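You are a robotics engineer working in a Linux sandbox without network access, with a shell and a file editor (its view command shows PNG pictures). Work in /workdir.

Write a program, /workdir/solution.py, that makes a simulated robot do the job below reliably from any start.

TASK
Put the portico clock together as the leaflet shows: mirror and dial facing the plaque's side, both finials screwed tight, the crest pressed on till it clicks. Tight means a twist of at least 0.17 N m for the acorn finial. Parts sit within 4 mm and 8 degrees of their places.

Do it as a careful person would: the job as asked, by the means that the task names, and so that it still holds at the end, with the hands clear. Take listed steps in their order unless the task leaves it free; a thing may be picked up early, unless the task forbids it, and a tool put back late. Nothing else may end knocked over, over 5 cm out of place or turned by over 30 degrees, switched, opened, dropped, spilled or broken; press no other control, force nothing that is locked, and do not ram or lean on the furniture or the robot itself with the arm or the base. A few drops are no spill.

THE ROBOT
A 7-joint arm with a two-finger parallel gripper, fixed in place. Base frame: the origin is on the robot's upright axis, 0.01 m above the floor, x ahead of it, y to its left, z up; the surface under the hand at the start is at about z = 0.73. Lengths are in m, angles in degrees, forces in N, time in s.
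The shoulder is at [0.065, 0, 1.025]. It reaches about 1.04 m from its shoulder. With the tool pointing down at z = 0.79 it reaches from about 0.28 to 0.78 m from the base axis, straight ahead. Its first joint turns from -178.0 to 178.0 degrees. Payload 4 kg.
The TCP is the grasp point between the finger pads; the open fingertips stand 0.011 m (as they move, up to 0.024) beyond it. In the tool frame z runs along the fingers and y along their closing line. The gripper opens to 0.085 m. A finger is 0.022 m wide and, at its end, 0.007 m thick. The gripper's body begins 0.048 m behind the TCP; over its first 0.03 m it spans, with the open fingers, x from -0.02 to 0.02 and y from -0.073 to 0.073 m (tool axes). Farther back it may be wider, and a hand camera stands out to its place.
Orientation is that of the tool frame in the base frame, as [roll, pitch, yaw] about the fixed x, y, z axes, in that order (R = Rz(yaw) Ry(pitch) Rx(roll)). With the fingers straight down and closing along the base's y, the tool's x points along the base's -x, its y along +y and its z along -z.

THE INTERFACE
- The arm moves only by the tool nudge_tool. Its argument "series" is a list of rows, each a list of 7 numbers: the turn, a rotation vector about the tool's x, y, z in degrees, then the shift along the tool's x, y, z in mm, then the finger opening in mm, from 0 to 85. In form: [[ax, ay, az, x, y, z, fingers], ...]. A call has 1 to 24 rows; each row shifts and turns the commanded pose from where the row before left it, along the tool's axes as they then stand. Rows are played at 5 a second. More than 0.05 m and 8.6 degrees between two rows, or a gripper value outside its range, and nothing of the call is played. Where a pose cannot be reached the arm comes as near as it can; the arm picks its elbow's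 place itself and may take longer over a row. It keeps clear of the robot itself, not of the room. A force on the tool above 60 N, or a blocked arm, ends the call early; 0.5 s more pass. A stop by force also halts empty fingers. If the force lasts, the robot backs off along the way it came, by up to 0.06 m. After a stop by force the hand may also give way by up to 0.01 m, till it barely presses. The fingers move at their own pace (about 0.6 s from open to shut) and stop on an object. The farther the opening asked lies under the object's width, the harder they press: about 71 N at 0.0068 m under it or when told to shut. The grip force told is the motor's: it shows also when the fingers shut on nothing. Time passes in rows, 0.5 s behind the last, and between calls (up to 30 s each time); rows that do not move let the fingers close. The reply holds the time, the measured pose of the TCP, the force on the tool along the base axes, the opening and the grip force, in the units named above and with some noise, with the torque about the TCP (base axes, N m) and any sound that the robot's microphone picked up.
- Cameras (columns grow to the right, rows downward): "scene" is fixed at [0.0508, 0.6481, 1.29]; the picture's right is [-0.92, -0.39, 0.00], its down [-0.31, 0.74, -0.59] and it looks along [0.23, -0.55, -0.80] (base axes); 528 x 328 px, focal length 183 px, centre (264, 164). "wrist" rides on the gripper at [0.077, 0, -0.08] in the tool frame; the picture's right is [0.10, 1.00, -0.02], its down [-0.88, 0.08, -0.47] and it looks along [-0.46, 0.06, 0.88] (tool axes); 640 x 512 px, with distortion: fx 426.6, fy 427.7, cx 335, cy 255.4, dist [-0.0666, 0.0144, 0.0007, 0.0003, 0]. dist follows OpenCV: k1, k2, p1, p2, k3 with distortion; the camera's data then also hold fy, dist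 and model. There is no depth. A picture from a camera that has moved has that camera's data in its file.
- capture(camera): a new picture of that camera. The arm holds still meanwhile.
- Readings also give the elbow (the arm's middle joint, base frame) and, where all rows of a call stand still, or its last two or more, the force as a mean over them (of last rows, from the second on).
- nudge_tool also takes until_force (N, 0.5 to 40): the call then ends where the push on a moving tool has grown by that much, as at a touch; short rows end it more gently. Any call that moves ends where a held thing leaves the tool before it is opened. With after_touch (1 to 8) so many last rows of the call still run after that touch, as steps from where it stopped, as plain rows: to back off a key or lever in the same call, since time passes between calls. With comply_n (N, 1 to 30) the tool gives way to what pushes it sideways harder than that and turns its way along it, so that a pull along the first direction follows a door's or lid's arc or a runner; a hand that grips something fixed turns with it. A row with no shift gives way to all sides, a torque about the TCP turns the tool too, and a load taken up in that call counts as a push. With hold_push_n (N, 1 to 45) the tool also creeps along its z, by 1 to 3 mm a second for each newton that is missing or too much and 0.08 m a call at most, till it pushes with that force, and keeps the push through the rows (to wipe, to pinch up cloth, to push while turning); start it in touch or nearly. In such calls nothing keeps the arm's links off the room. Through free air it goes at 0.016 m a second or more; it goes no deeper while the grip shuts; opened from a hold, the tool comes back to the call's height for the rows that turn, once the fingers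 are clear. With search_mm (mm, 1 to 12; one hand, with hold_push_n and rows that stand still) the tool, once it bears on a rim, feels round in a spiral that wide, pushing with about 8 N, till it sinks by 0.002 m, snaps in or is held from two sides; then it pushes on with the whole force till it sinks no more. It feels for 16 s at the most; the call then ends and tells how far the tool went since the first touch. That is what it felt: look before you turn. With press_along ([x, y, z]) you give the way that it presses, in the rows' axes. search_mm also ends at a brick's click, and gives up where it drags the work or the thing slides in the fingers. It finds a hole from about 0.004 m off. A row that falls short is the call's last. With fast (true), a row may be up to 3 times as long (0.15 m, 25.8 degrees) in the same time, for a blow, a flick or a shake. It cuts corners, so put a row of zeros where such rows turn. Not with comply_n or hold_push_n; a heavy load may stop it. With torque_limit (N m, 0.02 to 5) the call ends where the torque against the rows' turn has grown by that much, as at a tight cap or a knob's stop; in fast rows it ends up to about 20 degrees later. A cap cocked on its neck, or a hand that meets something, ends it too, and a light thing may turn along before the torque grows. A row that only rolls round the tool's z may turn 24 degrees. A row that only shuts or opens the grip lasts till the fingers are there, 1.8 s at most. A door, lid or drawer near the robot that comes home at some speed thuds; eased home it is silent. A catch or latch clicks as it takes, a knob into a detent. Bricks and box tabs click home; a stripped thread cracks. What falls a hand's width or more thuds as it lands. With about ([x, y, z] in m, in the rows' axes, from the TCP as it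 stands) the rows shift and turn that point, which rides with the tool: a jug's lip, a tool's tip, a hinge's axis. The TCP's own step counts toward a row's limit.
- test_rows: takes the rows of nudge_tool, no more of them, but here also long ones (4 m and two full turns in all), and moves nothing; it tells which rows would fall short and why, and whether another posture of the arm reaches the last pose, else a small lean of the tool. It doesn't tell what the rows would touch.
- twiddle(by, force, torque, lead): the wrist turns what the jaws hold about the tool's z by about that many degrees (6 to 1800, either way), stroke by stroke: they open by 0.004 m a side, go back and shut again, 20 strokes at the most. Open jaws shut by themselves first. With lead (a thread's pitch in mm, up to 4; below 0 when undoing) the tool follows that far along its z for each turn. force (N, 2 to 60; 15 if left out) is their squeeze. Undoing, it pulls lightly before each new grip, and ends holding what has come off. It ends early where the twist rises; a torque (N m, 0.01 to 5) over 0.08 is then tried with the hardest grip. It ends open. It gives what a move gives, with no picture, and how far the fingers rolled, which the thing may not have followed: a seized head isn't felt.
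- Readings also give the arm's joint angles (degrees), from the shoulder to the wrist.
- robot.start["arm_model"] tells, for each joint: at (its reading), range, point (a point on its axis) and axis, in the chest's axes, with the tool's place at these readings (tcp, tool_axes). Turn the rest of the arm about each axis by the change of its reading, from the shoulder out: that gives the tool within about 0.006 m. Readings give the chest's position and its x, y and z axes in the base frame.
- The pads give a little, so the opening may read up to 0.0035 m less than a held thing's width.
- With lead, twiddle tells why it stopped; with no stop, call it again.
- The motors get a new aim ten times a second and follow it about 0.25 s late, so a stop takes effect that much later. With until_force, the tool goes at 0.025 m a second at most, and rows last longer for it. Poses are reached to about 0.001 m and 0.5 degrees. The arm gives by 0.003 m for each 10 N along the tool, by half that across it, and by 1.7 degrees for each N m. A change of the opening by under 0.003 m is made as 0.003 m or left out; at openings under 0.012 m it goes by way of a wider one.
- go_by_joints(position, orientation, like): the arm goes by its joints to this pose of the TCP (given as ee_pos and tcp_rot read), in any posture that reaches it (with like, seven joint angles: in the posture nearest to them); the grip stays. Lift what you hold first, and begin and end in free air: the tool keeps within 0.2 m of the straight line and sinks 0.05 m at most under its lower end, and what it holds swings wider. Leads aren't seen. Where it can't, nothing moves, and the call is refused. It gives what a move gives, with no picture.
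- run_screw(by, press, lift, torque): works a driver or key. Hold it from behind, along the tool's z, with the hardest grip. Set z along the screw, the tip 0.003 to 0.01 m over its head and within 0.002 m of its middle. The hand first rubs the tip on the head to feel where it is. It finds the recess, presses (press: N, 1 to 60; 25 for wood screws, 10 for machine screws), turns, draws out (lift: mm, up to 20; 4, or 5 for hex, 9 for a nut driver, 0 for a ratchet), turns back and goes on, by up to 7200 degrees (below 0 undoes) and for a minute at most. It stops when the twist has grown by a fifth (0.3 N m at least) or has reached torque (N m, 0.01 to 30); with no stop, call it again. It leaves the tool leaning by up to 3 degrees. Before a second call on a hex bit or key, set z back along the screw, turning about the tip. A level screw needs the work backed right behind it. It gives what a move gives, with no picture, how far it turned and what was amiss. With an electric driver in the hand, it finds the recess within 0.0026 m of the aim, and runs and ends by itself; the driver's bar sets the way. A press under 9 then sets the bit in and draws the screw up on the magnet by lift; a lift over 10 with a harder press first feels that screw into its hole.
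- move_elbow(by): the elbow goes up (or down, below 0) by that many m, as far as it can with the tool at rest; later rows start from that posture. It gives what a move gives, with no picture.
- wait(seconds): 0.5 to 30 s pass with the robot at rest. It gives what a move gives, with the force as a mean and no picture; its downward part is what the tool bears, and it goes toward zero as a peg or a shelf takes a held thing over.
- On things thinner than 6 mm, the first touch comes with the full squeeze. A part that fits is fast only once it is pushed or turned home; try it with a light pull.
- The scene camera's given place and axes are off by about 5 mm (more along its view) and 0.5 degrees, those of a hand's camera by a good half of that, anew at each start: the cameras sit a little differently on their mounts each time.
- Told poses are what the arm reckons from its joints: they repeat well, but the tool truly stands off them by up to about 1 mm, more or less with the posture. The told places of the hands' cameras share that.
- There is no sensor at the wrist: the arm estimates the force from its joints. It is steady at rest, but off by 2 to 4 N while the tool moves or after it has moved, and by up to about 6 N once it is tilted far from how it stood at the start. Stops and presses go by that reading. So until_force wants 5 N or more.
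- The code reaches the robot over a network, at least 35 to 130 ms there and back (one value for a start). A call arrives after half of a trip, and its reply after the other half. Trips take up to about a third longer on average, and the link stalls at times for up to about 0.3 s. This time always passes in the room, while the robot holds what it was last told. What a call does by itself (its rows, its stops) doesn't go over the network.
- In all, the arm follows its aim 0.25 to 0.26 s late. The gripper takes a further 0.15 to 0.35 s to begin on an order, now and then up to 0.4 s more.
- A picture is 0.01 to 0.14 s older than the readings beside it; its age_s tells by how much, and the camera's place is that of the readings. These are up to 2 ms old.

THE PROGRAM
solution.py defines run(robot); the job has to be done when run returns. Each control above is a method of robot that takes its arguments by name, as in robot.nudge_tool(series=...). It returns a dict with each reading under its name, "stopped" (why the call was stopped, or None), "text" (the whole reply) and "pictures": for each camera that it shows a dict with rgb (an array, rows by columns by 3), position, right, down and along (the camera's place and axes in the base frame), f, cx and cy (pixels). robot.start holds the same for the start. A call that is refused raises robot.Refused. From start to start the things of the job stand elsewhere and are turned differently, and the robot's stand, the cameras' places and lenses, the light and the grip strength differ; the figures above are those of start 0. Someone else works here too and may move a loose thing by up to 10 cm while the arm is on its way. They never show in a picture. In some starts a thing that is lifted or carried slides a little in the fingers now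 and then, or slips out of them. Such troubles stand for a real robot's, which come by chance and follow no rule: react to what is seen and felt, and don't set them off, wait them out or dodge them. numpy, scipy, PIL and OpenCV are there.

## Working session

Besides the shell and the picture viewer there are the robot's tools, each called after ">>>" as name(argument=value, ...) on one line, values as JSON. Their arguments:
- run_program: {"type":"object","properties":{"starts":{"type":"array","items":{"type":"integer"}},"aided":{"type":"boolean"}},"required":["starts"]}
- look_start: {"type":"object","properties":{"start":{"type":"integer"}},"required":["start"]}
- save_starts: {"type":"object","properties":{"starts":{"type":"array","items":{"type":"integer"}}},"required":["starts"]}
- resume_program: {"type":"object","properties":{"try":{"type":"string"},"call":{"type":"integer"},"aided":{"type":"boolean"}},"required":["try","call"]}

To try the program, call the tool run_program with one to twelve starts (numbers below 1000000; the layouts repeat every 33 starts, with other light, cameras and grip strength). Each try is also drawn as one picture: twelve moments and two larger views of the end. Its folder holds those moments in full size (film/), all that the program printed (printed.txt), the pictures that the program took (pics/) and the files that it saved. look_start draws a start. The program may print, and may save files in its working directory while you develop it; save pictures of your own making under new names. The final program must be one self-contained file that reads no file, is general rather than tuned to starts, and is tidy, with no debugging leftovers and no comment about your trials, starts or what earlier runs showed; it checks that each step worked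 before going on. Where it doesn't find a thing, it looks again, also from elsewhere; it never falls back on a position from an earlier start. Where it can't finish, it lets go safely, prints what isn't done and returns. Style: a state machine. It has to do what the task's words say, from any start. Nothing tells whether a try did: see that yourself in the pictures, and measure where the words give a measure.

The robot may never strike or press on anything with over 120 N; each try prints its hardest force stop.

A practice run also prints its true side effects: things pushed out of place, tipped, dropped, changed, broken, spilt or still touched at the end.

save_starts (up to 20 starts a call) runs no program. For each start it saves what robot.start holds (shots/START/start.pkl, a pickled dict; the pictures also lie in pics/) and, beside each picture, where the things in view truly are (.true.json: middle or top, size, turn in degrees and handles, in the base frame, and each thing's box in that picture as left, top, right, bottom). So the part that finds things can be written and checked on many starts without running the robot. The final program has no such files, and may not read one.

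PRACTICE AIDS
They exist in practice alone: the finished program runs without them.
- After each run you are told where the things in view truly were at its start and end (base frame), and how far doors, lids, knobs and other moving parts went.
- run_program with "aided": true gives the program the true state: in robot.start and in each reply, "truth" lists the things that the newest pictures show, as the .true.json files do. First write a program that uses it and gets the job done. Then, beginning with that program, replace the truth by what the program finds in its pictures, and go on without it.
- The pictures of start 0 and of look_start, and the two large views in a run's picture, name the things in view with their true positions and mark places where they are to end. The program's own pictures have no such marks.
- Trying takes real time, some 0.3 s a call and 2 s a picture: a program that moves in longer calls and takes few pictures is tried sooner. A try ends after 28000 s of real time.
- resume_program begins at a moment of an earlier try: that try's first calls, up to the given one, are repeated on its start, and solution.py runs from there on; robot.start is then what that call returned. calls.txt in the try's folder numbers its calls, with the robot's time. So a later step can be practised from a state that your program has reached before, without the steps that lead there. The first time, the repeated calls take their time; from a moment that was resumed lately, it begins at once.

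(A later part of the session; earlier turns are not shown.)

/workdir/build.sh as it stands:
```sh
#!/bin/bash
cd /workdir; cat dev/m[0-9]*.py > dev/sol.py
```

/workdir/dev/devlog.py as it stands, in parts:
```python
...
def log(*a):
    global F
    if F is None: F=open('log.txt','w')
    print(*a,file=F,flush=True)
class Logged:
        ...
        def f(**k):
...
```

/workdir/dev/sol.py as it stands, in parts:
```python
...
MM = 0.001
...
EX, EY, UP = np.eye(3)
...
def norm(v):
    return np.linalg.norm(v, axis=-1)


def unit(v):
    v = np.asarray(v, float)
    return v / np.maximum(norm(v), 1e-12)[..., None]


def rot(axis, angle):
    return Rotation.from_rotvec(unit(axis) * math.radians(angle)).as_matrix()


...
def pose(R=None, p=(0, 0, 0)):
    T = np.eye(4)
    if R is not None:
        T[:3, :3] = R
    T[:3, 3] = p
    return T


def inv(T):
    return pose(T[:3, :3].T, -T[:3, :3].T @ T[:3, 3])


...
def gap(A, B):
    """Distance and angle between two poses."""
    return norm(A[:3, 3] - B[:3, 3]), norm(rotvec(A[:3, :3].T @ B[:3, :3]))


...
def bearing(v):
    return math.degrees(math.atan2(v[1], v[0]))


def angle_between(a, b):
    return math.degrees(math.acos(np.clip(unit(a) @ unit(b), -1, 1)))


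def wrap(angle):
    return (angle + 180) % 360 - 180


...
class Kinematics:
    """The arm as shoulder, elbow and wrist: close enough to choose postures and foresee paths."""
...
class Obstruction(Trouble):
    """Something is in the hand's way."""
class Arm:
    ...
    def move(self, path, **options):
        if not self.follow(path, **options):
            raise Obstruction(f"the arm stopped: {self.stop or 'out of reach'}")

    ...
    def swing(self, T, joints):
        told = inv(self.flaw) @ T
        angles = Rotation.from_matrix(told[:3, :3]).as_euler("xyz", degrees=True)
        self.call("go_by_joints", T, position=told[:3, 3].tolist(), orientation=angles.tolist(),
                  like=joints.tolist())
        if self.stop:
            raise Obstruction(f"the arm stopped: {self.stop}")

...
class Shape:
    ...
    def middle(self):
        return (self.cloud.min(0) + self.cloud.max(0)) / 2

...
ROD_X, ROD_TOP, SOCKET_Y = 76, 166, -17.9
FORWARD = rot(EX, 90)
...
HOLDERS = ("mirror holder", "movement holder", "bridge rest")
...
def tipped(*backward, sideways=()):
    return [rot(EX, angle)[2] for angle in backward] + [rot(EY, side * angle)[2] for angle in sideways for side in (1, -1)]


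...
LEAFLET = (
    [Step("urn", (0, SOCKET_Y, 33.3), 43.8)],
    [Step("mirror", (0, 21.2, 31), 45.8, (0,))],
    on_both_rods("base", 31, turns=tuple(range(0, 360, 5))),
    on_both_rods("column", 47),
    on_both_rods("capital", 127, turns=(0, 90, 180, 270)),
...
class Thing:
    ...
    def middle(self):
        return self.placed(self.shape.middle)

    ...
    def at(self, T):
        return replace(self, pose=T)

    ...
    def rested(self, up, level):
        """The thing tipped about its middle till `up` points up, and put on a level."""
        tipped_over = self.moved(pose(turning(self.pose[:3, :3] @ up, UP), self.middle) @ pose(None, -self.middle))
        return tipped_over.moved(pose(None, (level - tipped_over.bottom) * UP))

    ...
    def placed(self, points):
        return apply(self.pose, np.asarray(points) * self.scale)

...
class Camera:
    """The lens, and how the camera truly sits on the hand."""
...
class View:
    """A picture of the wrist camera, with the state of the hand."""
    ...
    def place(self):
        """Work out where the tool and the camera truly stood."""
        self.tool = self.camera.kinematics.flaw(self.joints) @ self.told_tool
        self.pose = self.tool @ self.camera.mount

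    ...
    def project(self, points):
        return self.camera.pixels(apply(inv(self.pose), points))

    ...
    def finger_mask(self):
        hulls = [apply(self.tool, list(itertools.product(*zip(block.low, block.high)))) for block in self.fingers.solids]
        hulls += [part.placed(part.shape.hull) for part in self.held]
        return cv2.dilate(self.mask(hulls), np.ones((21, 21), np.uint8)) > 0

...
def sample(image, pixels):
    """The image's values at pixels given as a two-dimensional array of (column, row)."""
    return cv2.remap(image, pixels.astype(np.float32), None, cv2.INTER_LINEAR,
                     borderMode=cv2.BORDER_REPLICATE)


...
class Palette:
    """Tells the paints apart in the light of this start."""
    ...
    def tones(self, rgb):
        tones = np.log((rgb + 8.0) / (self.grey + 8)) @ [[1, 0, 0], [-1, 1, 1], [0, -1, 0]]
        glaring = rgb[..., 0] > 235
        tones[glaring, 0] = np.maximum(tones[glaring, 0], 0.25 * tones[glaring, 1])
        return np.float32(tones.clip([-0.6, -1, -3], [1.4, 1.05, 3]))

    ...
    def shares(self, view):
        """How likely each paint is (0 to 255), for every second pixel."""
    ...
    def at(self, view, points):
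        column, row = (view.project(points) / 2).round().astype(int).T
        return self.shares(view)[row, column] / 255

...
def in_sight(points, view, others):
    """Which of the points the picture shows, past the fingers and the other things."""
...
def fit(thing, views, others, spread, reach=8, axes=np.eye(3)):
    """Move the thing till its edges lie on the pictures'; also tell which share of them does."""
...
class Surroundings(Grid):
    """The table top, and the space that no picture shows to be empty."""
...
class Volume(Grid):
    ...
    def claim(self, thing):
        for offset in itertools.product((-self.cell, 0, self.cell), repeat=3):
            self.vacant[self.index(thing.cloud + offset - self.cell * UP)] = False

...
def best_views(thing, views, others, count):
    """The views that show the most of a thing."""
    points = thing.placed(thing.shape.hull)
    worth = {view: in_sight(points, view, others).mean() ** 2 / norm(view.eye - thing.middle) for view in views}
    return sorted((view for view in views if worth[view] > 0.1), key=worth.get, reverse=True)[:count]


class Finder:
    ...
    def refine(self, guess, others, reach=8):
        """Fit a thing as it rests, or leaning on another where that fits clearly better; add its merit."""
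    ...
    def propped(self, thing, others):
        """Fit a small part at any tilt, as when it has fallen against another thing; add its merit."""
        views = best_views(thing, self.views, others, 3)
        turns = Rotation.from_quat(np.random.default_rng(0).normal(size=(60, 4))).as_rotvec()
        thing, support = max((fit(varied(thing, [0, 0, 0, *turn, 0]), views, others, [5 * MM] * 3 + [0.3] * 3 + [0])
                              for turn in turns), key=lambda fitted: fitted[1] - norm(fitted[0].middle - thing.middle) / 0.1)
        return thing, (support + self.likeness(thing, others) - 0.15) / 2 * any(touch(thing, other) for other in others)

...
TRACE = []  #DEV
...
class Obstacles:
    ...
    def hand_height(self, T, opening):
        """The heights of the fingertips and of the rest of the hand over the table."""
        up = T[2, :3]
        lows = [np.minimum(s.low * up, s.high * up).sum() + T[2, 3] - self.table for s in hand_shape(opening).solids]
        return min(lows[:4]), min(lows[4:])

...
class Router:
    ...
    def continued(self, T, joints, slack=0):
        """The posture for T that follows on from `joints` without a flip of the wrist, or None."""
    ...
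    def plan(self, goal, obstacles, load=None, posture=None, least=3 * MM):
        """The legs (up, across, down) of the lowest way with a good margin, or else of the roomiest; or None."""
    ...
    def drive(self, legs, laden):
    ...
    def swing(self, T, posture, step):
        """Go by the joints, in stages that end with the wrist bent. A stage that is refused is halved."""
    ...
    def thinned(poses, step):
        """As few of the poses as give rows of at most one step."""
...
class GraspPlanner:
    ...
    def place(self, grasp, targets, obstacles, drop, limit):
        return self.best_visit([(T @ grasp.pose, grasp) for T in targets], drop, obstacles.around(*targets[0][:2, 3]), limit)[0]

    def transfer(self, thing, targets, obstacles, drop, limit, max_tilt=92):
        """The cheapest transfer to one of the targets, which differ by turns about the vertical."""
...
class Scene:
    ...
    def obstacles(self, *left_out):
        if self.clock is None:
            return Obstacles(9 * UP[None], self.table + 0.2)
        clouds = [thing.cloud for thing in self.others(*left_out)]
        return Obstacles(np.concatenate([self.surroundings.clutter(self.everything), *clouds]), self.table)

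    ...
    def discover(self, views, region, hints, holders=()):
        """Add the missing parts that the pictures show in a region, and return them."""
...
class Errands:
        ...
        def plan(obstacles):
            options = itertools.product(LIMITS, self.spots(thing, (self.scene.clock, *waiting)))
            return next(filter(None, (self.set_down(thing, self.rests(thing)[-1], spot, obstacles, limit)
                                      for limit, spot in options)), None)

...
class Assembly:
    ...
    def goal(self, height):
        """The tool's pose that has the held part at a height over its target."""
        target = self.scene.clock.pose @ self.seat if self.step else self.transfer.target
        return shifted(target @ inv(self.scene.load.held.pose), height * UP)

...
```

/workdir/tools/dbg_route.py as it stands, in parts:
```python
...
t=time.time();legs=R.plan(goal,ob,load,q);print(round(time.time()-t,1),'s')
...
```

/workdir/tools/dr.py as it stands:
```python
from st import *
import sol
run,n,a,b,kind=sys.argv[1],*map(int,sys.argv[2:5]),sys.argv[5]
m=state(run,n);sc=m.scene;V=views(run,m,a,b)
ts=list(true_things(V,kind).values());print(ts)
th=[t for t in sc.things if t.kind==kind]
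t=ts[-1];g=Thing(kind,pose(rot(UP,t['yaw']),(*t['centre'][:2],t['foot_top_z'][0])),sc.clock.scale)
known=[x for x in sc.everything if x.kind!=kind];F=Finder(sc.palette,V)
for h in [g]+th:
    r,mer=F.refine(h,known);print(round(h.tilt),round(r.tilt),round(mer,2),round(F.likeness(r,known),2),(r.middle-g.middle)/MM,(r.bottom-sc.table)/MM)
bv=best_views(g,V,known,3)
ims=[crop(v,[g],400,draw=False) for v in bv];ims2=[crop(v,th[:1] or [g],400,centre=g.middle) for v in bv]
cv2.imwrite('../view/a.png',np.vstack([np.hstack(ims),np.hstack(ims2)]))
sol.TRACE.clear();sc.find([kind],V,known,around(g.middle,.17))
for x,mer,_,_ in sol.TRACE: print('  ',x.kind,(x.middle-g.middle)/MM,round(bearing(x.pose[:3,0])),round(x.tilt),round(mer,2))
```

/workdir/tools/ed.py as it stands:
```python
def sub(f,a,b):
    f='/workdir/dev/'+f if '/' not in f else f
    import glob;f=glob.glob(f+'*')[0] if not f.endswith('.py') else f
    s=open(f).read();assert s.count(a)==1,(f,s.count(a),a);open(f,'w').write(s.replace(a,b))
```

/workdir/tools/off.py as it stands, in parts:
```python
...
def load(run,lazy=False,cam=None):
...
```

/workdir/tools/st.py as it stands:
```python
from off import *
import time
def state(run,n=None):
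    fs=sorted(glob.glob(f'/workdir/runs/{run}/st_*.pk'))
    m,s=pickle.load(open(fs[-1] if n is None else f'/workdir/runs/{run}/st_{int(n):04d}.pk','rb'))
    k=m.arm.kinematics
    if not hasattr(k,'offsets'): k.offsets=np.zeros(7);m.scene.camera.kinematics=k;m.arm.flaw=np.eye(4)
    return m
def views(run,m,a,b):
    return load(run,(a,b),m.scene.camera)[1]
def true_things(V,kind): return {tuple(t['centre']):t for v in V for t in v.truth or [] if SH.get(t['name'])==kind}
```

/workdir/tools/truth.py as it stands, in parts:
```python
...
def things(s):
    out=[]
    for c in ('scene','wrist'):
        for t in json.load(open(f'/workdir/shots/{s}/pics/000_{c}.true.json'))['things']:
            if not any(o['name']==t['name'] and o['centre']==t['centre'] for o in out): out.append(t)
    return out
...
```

```bash
cd /workdir; cat dev/m50*.py; cat tools/dbg_route.py; grep -E "#32[1-5] " runs/025_start163/log.txt | cut -c1-170
```

```text
# ------------------------------------------------------------------------------------------------
# Free space and routes
# ------------------------------------------------------------------------------------------------
GOOD_MARGIN = 25 * MM


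def thinned_cloud(points, cell):
    return points[np.unique(np.round(points / cell) @ [1, 1e3, 1e6], return_index=True)[1]]


class Obstacles:
    """A cloud of points to keep clear of, over the table top."""

    FAR = 30 * MM

    def __init__(self, points, table, sparse=None):
        self.points, self.table = points, table
        self.sparse = thinned_cloud(points, 15 * MM) if sparse is None else sparse

    def tree(self):
        return cKDTree(self.points)

    @functools.lru_cache(32)
    def around(self, x, y, radius=0.22):
        """The same obstacles, cut down for quick tests of a hand that works at one place."""
        return Obstacles(self.points[norm(self.points[:, :2] - (x, y)) < radius], self.table, self.sparse)

    def plus(self, points):
        return Obstacles(np.r_[self.points, points], self.table)

    def hand_room(self, T, opening):
        """The distances from the fingertips and from the rest of the hand to the nearest point."""
        points = apply(inv(T), self.points)
        points = points[(abs(points - [0.023, 0, -0.074]) < np.array([0.084, 0.075, 0.099]) + self.FAR).all(1)]
        rooms = [block.distance(points).min(initial=self.FAR) for block in hand_shape(opening).solids]
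        return min(rooms[:4]), min(rooms[4:])

    def hand_height(self, T, opening):
        """The heights of the fingertips and of the rest of the hand over the table."""
        up = T[2, :3]
        lows = [np.minimum(s.low * up, s.high * up).sum() + T[2, 3] - self.table for s in hand_shape(opening).solids]
        return min(lows[:4]), min(lows[4:])

    def load_room(self, points):
        nearest = self.tree.query(points, distance_upper_bound=self.FAR)[0].min()
        return min(self.FAR, nearest)

    def arm_room(self, T, elbow, wrist):
        room = self.FAR
        for a, b in ((apply(T, [0, 0, -0.17]), wrist), (wrist, elbow)):
            t = np.clip((self.sparse - a) @ (b - a) / norm(b - a) ** 2, 0, 1)
            nearest = norm(self.sparse - a - np.outer(t, b - a)).min()
            room = min(room, min(nearest, a[2] - self.table, b[2] - self.table) - 50 * MM)
        return room


class Router:
    """Plans and drives collision-free moves: up, across by the joints, and down."""

    def __init__(self, arm):
        self.arm, self.kinematics = arm, arm.kinematics

    def continued(self, T, joints, slack=0):
        """The posture for T that follows on from `joints` without a flip of the wrist, or None."""
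        for q in sorted(self.kinematics.postures(T, slack), key=lambda q: abs(q - joints)[4:6].sum()):
            if slack:
                return joints + wrap(q - joints)
            if abs(q[4] + q[6] - joints[4] - joints[6]) < 60 and abs(q[4] - joints[4]) < 80:
                return q
        return None

    def line(self, A, B, joints, slack=0):
        """Poses and postures along the straight line from A to B, or None if out of reach."""
        distance, angle = gap(A, B)
        count, stations = int(max(distance / (15 * MM), angle / 6)) + 1, []
        for i in range(count + 1):
            T = blend(A, B, i / count)
            joints = self.continued(T, joints, slack)
            if joints is None:
                return None
            stations.append((T, joints))
        return stations

    def arc(self, start, end):
        """Poses and postures along the even turn of all joints between two stations."""
        (A, qa), (B, qb) = start, end
        slips = [inv(self.kinematics.forward(q)[0]) @ T for T, q in (start, end)]
        count = int(max(abs(qb - qa) / [1.2, 1.5, 4, 2.5, 4, 3, 4])) + 1
        return [(self.kinematics.forward(qa + t * (qb - qa))[0] @ blend(*slips, t), qa + t * (qb - qa))
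                for t in np.linspace(0, 1, count + 1)]

    def rises(self, T, joints, height, slacks):
        """Ways from T up to a height: straight, drawn in toward the shoulder, or veering aside."""
        lift = height - T[2, 3]
        if lift < MM:
            yield [(T, joints)]
            return
        inward = -unit((T[:3, 3] - self.kinematics.hand * T[:3, 2] - self.kinematics.shoulder) * [1, 1, 0])
        drifts = [share * inward for share in (0, 0.2, 0.4, 0.7, 1.1, -0.3)] + [-T[:3, 2] * [1, 1, 0]]
        drifts += [0.2 * inward + share * np.cross(UP, inward) for share in (-0.4, 0.4)]
        for slack, drift in itertools.product(slacks, drifts):
            top = shifted(T, lift * (UP + drift))
            stations = self.line(blend(T, top, min(1, 0.02 / lift)), top, joints, slack)
            if stations:
                yield [(T, joints)] + stations

    def arm_room(self, station, obstacles):
        return obstacles.arm_room(station[0], *self.kinematics.forward(station[1])[1:])

    def room(self, station, obstacles, load):
        T, opening = station[0], self.arm.opening
        room = min(*obstacles.hand_room(T, opening), *obstacles.hand_height(T, opening), self.arm_room(station, obstacles))
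        if load is not None:
            points = apply(T, load)
            room = min(room, obstacles.load_room(points), points[:, 2].min() - obstacles.table)
        return room

    def margin(self, stations, ends, obstacles, load, least):
        """The room that a way keeps, counted up near the `ends`, where it has to be tight; 0 if under `least`."""
        margin = GOOD_MARGIN
        for station in stations[len(stations) // 2:] + stations[:len(stations) // 2]:
            room = self.room(station, obstacles, load)
            gains = [(room - min(0.7 * tight, tight - MM)) * 0.25 / (gap(T, station[0])[0] + 1e-4) for T, tight in ends]
            margin = min(margin, max(room, *gains))
            if margin < least:
                return 0
        return margin

    def plan(self, goal, obstacles, load=None, posture=None, least=3 * MM):
        """The legs (up, across, down) of the lowest way with a good margin, or else of the roomiest; or None."""
        here, joints, best = self.arm.aim, self.arm.joints, None
        postures = [posture] if posture is not None else sorted(
            self.kinematics.postures(goal), key=lambda q: abs(q - joints).max() + abs(q[4]))

        def roomiest(ways):
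            found = 0, None
            for way in ways:
                margin = self.margin(way, ends, obstacles, load, max(least, found[0] + MM))
                found = (margin, way) if margin else found
                if margin >= GOOD_MARGIN - MM:
                    break
            return found

        for q, extra in itertools.product(postures, (-1, 0, 0.04, 0.08, 0.13, 0.18, 0.24, 0.31, 0.38)):
            ends = [(end[0], self.room(end, obstacles, load)) for end in ((here, joints), (goal, q))]
            height = max(here[2, 3], goal[2, 3]) + extra
            last, down = roomiest(self.rises(goal, q, height, (0,)))
            first, up = roomiest(self.rises(here, joints, height, (0, 21)) if down else ())
            middle, across = roomiest([self.arc(up[-1], down[-1])] if up else ())
            if across:
                best, least = (up, across, down[::-1]), min(first, middle, last) + 2 * MM
                if least > GOOD_MARGIN:
                    break
        log("route margin", round(least / MM - 2)) if least < GOOD_MARGIN and best else None  #DEV
        return best

    def drive(self, legs, laden):
        arm, (up, across, down), step = self.arm, legs, (28 if laden else 45) * MM
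        (top, posture), goal = down[0], down[-1][0]
        flips = min(abs(q[5]) for _, q in across) < 15 and abs(posture - across[0][1])[4] > 30
        reached = arm.follow([up[-1][0]] + ([] if flips else self.thinned([T for T, _ in across], step)), step)
        if arm.stop:
            raise Obstruction(f"the arm stopped: {arm.stop}")
        if gap(arm.aim, top)[0] > (5 if reached else 2) * MM or flips or abs(arm.joints - posture).max() > 35:
            self.swing(top, posture, step)
        if len(down) > 1:
            arm.move([goal], step=step)

    def swing(self, T, posture, step):
        """Go by the joints, in stages that end with the wrist bent. A stage that is refused is halved."""
        arm = self.arm
        _, *stations, end = self.arc((arm.aim, arm.joints), (T, posture))
        stations = [(station, q) for station, q in stations if abs(q[5]) > 8] + [end]
        count = len(stations)
        while count:
            count = min(count, max(1, sum(abs(q - arm.joints)[:6].max() < 55 for _, q in stations)))
            try:
                arm.swing(*stations[count - 1])
                del stations[:count]
                count = len(stations)
            except Refusal:
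                count //= 2
        if stations:
            arm.move(self.thinned([arm.aim] + [station for station, _ in stations], step), step=step)

    @staticmethod
    def thinned(poses, step):
        """As few of the poses as give rows of at most one step."""
        kept = [poses[0]]
        for T, following in itertools.pairwise(poses[1:]):
            distance, angle = gap(kept[-1], following)
            if distance > step - MM or angle > 8.3:
                kept.append(T)
        return kept[1:] + poses[-1:]


from st import *
m=state(sys.argv[1],sys.argv[2]);sc=m.scene;R=sc.router;ob=sc.obstacles()
if sc.load: goal=m.goal(m.transfer.depth+HOVER);q=R.continued(goal,m.transfer.place.posture)
else: goal,q=m.transfer.pick.standoff,m.transfer.pick.posture;m.arm.opening=m.transfer.pick.opening
load=sc.burden;here,j=m.arm.aim,m.arm.joints
print(here[:3,3].round(3),j.round(),goal[:3,3].round(3),q.round())
def parts(st):
    T,q=st;o=[*ob.hand_room(T,m.arm.opening),*ob.hand_height(T,m.arm.opening),ob.arm_room(T,*R.kinematics.forward(q)[1:])]
    if load is not None: p=apply(T,load);o+=[ob.load_room(p),p[:,2].min()-ob.table]
    return (np.array(o)*1e3).round(0)
print(parts((here,j)),parts((goal,q)))
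t=time.time();legs=R.plan(goal,ob,load,q);print(round(time.time()-t,1),'s')
if legs:
    for l in legs: print(len(l),l[0][0][:3,3].round(3),l[-1][0][:3,3].round(3),[int(R.room(s,ob,load)*1e3) for s in l])
  #321 nudge6  t727.6/1290 p[0.6087,-0.0612,0.9244] F[0.7,0.8,-0.1] M-0.7 w22.8/34 q[7,56,-28,81,-104,-97,38] 
  #322 go_by  t731.9/1296 p[0.8609,0.1708,0.9408] F[0.3,-0.5,2.2] M-0.14 w22.8/34 q[12,55,-18,82,-55,-43,-15] 
  #323 go_by  t737.0/1304 p[0.7274,0.3196,0.8109] F[6.3,-3.9,4.4] M0.1 w22.8/34 q[15,54,-12,82,-7,10,-64] 
  #324 go_by  t742.3/1313 p[0.6068,0.0278,0.816] F[0.9,2.0,-0.3] M-0.55 w22.8/34 q[20,52,-3,82,44,64,-119] 
  #325 go_by  t743.9/1315 p[0.6081,-0.0611,0.9244] F[1.5,1.0,1.0] M-0.65 w22.8/34 q[23,52,1,82,59,81,-135] 
```

```bash
cd /workdir/tools; python dbg_route.py 025_start163 319; cat plot.py; python - <<'E'
from plot import *
m=state('025_start163',319);sc=m.scene
print([(t.kind,t.middle.round(3).tolist()) for t in sc.things])
R=sc.router;ob=sc.obstacles();goal=m.goal(m.transfer.depth+HOVER);q=R.continued(goal,m.transfer.place.posture)
legs=R.plan(goal,ob,sc.burden,q)
for T,q in legs[1][::3]: print(T[:3,3].round(3),q.round(),np.round(np.array(ob.hand_height(T,.023))*1e3))
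E
```

```text
[0.52 0.01 0.79] [  -2.   34.    3.  130. -137.   14.  -28.] [ 0.61 -0.06  0.78] [  22.   68.    0.   80.   62.   75. -148.]
[30. 30. 31. 62. 30. 30. 29.] [30. 30. 19. 20. 30. 30. 14.]
0.4 s
10 [0.52 0.01 0.79] [0.52 0.01 0.92] [29, 30, 30, 30, 30, 30, 30, 30, 30, 30]
26 [0.52 0.01 0.92] [ 0.61 -0.06  0.92] [30, 30, 30, 30, 30, 30, 30, 30, 30, 30, 30, 30, 30, 30, 30, 30, 30, 30, 30, 30, 30, 30, 30, 30, 30, 30]
11 [ 0.61 -0.06  0.92] [ 0.61 -0.06  0.78] [30, 30, 30, 30, 30, 30, 30, 30, 30, 30, 14]
from st import *
def plot(m,marks=(),centre=None,span=.5,size=450):
    sc=m.scene;c=(centre if centre is not None else sc.clock.middle)[:2];im=np.full((size,size,3),255,np.uint8)
    def px(p): return np.int32(((np.atleast_2d(p)[:,:2]-c)/span*[1,-1]+.5)*size)
    def dots(p,col,r=1):
        for q in px(p): cv2.circle(im,tuple(map(int,q)),r,col,-1)
    S=sc.surroundings;dots(S.centres((S.floor(sc.everything)>0)[None]),(225,235,225),int(size/span*.006))
    cl=S.clutter(sc.everything)
    for lo,col in((0,(200,170,255)),(.03,(120,80,255)),(.1,(0,0,160))): dots(cl[cl[:,2]>sc.table+lo],col,2)
    for t in sc.everything: dots(t.cloud,(60,120,160) if t.kind in HOLDERS else (90,90,90),0)
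    for t,col in zip(marks,[(255,0,0),(0,160,0),(0,160,255)]): dots(t,col,0)
    for t in sc.things: cv2.putText(im,t.kind[:3],tuple(map(int,px(t.middle)[0]+[8,-8])),0,.4,(0,0,0))
    for r in(.4,.53,.7,.85): cv2.circle(im,tuple(map(int,px(sc.kinematics.shoulder)[0])),int(r/span*size),(200,200,120))
    return im
def save(ims,cols=3):
    ims=list(ims)+[255+0*ims[0]]*(-len(ims)%cols)
    cv2.imwrite('/workdir/view/a.png',np.vstack([np.hstack(ims[i:i+cols]) for i in range(0,len(ims),cols)]))
[('drum', [0.579, 0.347, 0.787]), ('movement holder', [0.618, 0.179, 0.75]), ('mirror holder', [0.286, 0.624, 0.753]), ('crest', [0.678, 0.078, 0.746]), ('finial', [0.136, 0.438, 0.746])]
[0.52 0.01 0.92] [  -4.   15.    0.  123.  -25.   18. -141.] [162. 192.]
[0.51 0.03 0.9 ] [  -1.   19.    0.  118.  -15.   26. -140.] [136. 169.]
[0.5  0.03 0.88] [   2.   24.    0.  113.   -5.   33. -140.] [114. 149.]
[0.49 0.02 0.86] [   5.   28.    0.  108.    5.   41. -139.] [ 98. 135.]
[0.49 0.   0.85] [   9.   33.    0.  103.   16.   49. -138.] [ 88. 122.]
[ 0.51 -0.02  0.85] [  12.   37.    0.   98.   26.   56. -138.] [ 88. 118.]
[ 0.53 -0.04  0.86] [  15.   42.    0.   93.   36.   64. -137.] [ 99. 125.]
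[ 0.56 -0.06  0.88] [  18.   46.    0.   89.   46.   72. -136.] [122. 142.]
[ 0.59 -0.06  0.91] [  21.   50.    0.   84.   57.   79. -136.] [155. 163.]
```

```bash
cd /workdir/tools; grep -n "def sample" -A6 ../dev/m*.py | cut -d- -f3- | head -8; grep -n "router.drive\|\.drive(" ../dev/m*.py; cp ../dev/sol.py /tmp/sol_025.py; cat > e1.py <<'E'
from ed import sub
sub('m50','''    def drive(self, legs, laden):
        arm, (up, across, down), step = self.arm, legs, (28 if laden else 45) * MM
        (top, posture), goal = down[0], down[-1][0]
        flips = min(abs(q[5]) for _, q in across) < 15 and abs(posture - across[0][1])[4] > 30
        reached = arm.follow([up[-1][0]] + ([] if flips else self.thinned([T for T, _ in across], step)), step)
        if arm.stop:
            raise Obstruction(f"the arm stopped: {arm.stop}")
        if gap(arm.aim, top)[0] > (5 if reached else 2) * MM or flips or abs(arm.joints - posture).max() > 35:
            self.swing(top, posture, step)
        if len(down) > 1:
            arm.move([goal], step=step)
''','''    def drive(self, legs, obstacles, load):
        """Go along the legs. Rows leave the posture to the arm, so a swing is planned anew from the one it took."""
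        arm, (up, across, down), step = self.arm, legs, (45 if load is None else 28) * MM
        (top, posture), (goal, last_posture) = down[0], down[-1]

        def follow(path):
            reached = arm.follow(path, step)
            if arm.stop:
                raise Obstruction(f"the arm stopped: {arm.stop}")
            return gap(arm.aim, path[-1])[0] < (5 if reached else 2) * MM

        flips = min(abs(q[5]) for _, q in across) < 15 and abs(posture - across[0][1])[4] > 30
        arrived = follow([up[-1][0]] + ([] if flips else self.thinned([T for T, _ in across], step)))
        if flips or not arrived or abs(arm.joints - posture).max() > 35:
            for _ in range(3):
                legs = self.plan(goal, obstacles, load, last_posture)
                if legs is None:
                    raise Obstruction("no clear way leads on")
                up, _, down = legs
                if len(up) == 1:
                    break
                follow([up[-1][0]])
            self.swing(*down[0], step)
        if len(down) > 1:
            arm.move([goal], step=step)
''')
sub('m50','''        (top, posture), (goal, last_posture) = down[0], down[-1]
''','''        posture, (goal, last_posture) = down[0][1], down[-1]
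''')
sub('m60','''        legs = self.router.plan(goal, self.obstacles(), self.burden, posture)
        if legs is None:
            raise Obstruction("no clear way leads there")
        self.router.drive(legs, laden=bool(self.load))
''','''        obstacles = self.obstacles()
        legs = self.router.plan(goal, obstacles, self.burden, posture)
        if legs is None:
            raise Obstruction("no clear way leads there")
        self.router.drive(legs, obstacles, self.burden)
''')
sub('m60','''self.router.drive(legs, laden=bool(self.load))''','''self.router.drive(legs, obstacles, self.burden)''')
sub('m22','''ROD_X, ROD_TOP, SOCKET_Y = 76, 166, -17.9''','''ROD_X, ROD_TOP, SOCKET_Y, DIAL_Z = 76, 166, -17.9, 57''')
sub('m22','''(33.1, 17.4)], (0, 0, 57), FORWARD)''','''(33.1, 17.4)], (0, 0, DIAL_Z), FORWARD)''')
sub('m22','''(0, 17.5)], (0, 0, 57), FORWARD)''','''(0, 17.5)], (0, 0, DIAL_Z), FORWARD)''')
sub('m32','''"brown": ((0.33, 0.16, -0.25), (0.09, 0.1, 0.25)),''','''"brown": ((0.32, 0.21, -0.3), (0.08, 0.13, 0.25)),''')
sub('m36','''    def candidates(self, kind''','''    def rolled(self, drum, others, levels):
        """Fit the drum at any turn about its dial's axis, which its outline hardly shows; add its merit."""
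        views, hub = best_views(drum, self.views, others, 3), pose(None, DIAL_Z * drum.scale * MM * UP)
        free = [5 * MM] * 3 + [0.2] * 3 + [0]
        drum, _ = fit(drum, views, others, free, 16)
        drum, _ = max((fit(drum.at(drum.pose @ hub @ pose(rot(EY, turn)) @ inv(hub)), views, others, free)
                       for turn in range(0, 360, 10)), key=lambda fitted: fitted[1])
        up, level = min(itertools.product(tipped(0, 90, -90), levels),
                        key=lambda rest: angle_between(rest[0], drum.up) + abs(rest[1] - drum.bottom))
        resting = angle_between(up, drum.up) < 5 and abs(level - drum.bottom) < 5 * MM
        drum, merit = self.refine(drum.rested(up, level) if resting else drum, others)
        return drum, merit - 0.04 * (not resting)

    def faced(self, mirror, others):
        """The mirror with its pane on the right side: that face is brighter than its own rim."""
        x, z = (axis.ravel() for axis in np.meshgrid(np.linspace(-38, 38, 9), np.linspace(26, 106, 9)))
        rim, votes = (abs(x) > 37) | (z > 105), 0
        for view in best_views(mirror, self.views, others, 8):
            side = unit(view.eye - mirror.middle) @ mirror.pose[:3, 1]
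            points = mirror.placed(np.c_[x, 0 * x + math.copysign(3, side), z] * MM)
            seen = in_sight(points, view, others)
            if seen.mean() > 0.5 and seen[rim].any():
                light = np.log(sample(np.float32(view.rgb), view.project(points)[None])[0, :, 1] + 8)
                votes += side ** 3 * (0.17 - np.median(light[seen & ~rim]) + np.percentile(light[seen & rim], 30))
        return mirror if votes >= 0 else self.refine(mirror.at(mirror.pose @ pose(rot(UP, 180))), others)[0]

    def candidates(self, kind''')
sub('m36','''            found.append(self.propped(best, known))
''','''            found.append(self.propped(best, known))
        if kind == "drum" and merit > 0.25:
            found.append(self.rolled(best, known, [level for level, _ in supports]))
''')
sub('m36','''                    things.append(thing)
                    volume.claim(thing)''','''                    things.append(self.faced(thing, things) if thing.kind == "mirror" else thing)
                    volume.claim(thing)''')
E
python e1.py; cd ..; ./build.sh; cd tools; cat > surv.py <<'E'
"""replay the first survey of runs; print what is missing or wrong"""
from st import *
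import sol
cv2.setNumThreads(1)
for run in sys.argv[1:]:
    ns=[int(f[-7:-3]) for f in sorted(glob.glob(f'/workdir/runs/{run}/st_*.pk'))]
    m=state(run,ns[1]);sc=m.scene;V=views(run,m,0,ns[1]);t0=time.time()
    sc.palette=Palette(V);sc.surroundings=Surroundings(sc.palette,V,sc.table);sc.things=[];sc.missing=[s.kind for g in LEAFLET for s in g];sol.TRACE.clear()
    sc.discover(V,sc.surroundings.top,[],HOLDERS)
    if sc.missing: sc.discover(V,sc.surroundings.top,[])
    bad=[];mer={}
    for th in sc.things:
        ts=list(true_things(V,th.kind).values())
        if not ts: bad.append(th.kind+'?');continue
        t=min(ts,key=lambda t:norm(np.array(t['centre'])-th.middle));d=norm(np.array(t['centre'])-th.middle)/MM
        dy=abs(wrap(t['yaw']-bearing(th.pose[:3,0]))) if th.kind in('mirror','drum') else 0
        if d>6 or abs(t['tilt']-th.tilt)>12 or dy>8: bad.append(f"{th.kind}:d{d:.0f},t{th.tilt:.0f}/{t['tilt']},y{dy:.0f}")
        mer[th.kind]=min(mer.get(th.kind,9),max(x[1] for x in sol.TRACE if x[0].kind==th.kind and norm(x[0].middle-th.middle)<.004))
    print(run,'missing',sc.missing,'bad',bad,'mirror %.2f drum %.2f'%(mer.get('mirror',0),mer.get('drum',0)),'low',{k:round(float(v),2) for k,v in mer.items() if v<.5 and k not in HOLDERS},round(time.time()-t0),flush=True)
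E
python dr.py 025_start164 721 716 721 drum | tail -7 | head -2; python dr.py 025_start157 462 458 462 drum | sed -n '1p;4,5p'; python surv.py 025_start158 025_start161
```

```text
../dev/m30_camera.py:135:def sample(image, pixels):
    """The image's values at pixels given as a two-dimensional array of (column, row)."""
    return cv2.remap(image, pixels.astype(np.float32), None, cv2.INTER_LINEAR,
                     borderMode=cv2.BORDER_REPLICATE)


../dev/m60_scene.py:69:        self.router.drive(legs, laden=bool(self.load))
../dev/m60_scene.py:117:                self.router.drive(legs, laden=bool(self.load))
   drum [-0.39 -0.67  0.19] 31 0 0.71
   drum [-1.39  0.11  0.19] 41 0 0.56
[{'name': 'clock drum', 'centre': [0.6, 0.299, 0.755], 'size': [0.071, 0.034, 0.1], 'yaw': 164.0, 'tilt': 91, 'foot_top_z': [0.737, 0.772]}]
   drum [  0.9    0.06 -31.43] 164 90 0.77
   drum [ -0.92  -6.15 -31.43] -17 90 0.6
025_start158 missing [] bad ['mirror:d15,t0/0,y0'] mirror 0.48 drum 0.69 low {'mirror': 0.48} 66
025_start161 missing ['base', 'base', 'column', 'column', 'capital', 'capital', 'bridge', 'finial', 'finial', 'drum'] bad ['movement holder:d515,t0/0,y0', 'crest:d1080,t83/83,y0'] mirror 0.62 drum 0.00 low {'urn': 0.44} 77
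```

```bash
cd /workdir/tools; cat > pal.py <<'E'
from st import *
run=sys.argv[1];ns=[int(f[-7:-3]) for f in sorted(glob.glob(f'/workdir/runs/{run}/st_*.pk'))]
m=state(run,ns[1]);sc=m.scene;V=views(run,m,0,ns[1])
print(sc.palette.paints[-1][0],Palette(V[:18]).paints[-1][0],Palette(V).paints[-1][0])
P=Palette(V[:18]);cols=np.array([(60,60,60),(230,230,230),(0,220,255),(120,160,200),(255,60,0),(20,50,110),(0,180,0),(200,0,200)])
ims=[]
for v in [V[int(i)] for i in sys.argv[2:]]:
    ims.append(np.vstack([cv2.resize(v.rgb[...,::-1],(400,320)),cv2.resize(np.uint8(P.shares(v)/255@cols),(400,320))]))
cv2.imwrite('../view/a.png',np.hstack(ims))
E
python pal.py 025_start161 2 5 8 15
```

```text
[0.47 0.92 0.42] [0.47 0.92 0.42] [-0.   -0.06  0.97]
```

View /workdir/view/a.png

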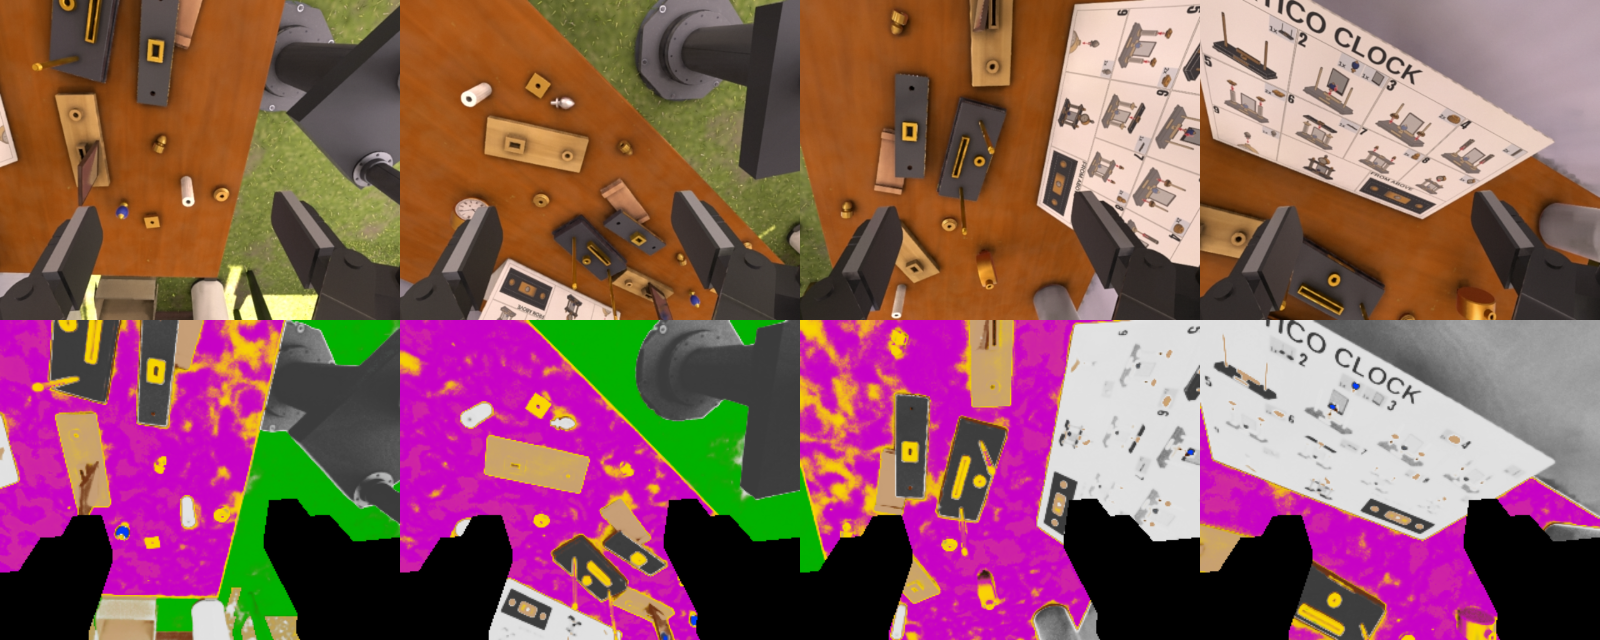

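```bash
cd /workdir/tools; cat > tab.py <<'E'
from st import *
R=[]
def stat(V,name):
    P=Palette(V);t=np.concatenate([P.tones(cv2.pyrDown(v.rgb)[~v.finger_mask[::2,::2]][::11]) for v in V]);t=t[t[:,0]>.18]
    c,*e=np.histogram2d(*t[:,:2].T,bins=75,range=[(-1.5,1.5)]*2);pk=np.unravel_index(ndimage.gaussian_filter(c,1).argmax(),c.shape)
    mu=np.array([x[i]+.02 for x,i in zip(e,pk)]);k=t[norm((t[:,:2]-mu)/[.14,.25])<1];med=np.median(k,0)
    R.append((name,med,1.48*np.median(abs(k-med),0)))
for s in range(40):
    d=pickle.load(open(f'/workdir/shots/{s}/start.pkl','rb'));T=pose(Rotation.from_euler('xyz',d['tcp_rot'],degrees=True).as_matrix(),d['ee_pos'])
    cam=Camera(d['pictures']['wrist'],T,Kinematics(d));stat([View(d['pictures']['wrist'],cam,np.array(d['joint angles']),d['grip_width'])],s)
for d in sorted(glob.glob('/workdir/runs/02[145]_*')):
    stat(load(os.path.basename(d),(0,24))[1][::2],d[-3:])
R.sort(key=lambda r:norm((r[1]-[.29,.85,.6])/[.12,.22,.5]))
for r in R[:12]+R[12::8]: print(*r)
print(np.min([r[1] for r in R],0),np.max([r[1] for r in R],0))
E
timeout 500 python tab.py
```

```text
161 [0.47 0.89 0.41] [0.03 0.12 0.08]
135 [0.4  0.56 0.44] [0.03 0.07 0.11]
18 [0.46 0.65 0.19] [0.03 0.07 0.06]
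159 [0.4  0.47 0.57] [0.02 0.05 0.1 ]
2 [0.49 0.63 0.46] [0.03 0.06 0.06]
30 [0.43 0.51 0.79] [0.02 0.06 0.23]
3 [0.43 0.51 0.33] [0.02 0.05 0.11]
156 [0.53 0.83 0.45] [0.03 0.1  0.1 ]
158 [0.35 0.42 0.28] [0.02 0.05 0.09]
137 [0.45 0.43 0.67] [0.03 0.06 0.17]
148 [0.41 0.37 0.31] [0.03 0.05 0.22]
164 [0.39 0.34 0.42] [0.02 0.04 0.11]
25 [0.39 0.32 0.35] [0.03 0.03 0.11]
1 [0.48 0.28 0.45] [0.03 0.04 0.1 ]
140 [0.49 0.21 0.32] [0.03 0.04 0.09]
36 [0.46 0.04 0.31] [0.02 0.01 0.09]
154 [ 0.54 -0.03  0.29] [0.03 0.02 0.14]
26 [ 0.5  -0.21  0.57] [0.03 0.02 0.08]
5 [ 0.62 -0.24  0.16] [0.04 0.02 0.08]
[ 0.31 -0.36  0.05] [0.74 0.89 0.79]
```

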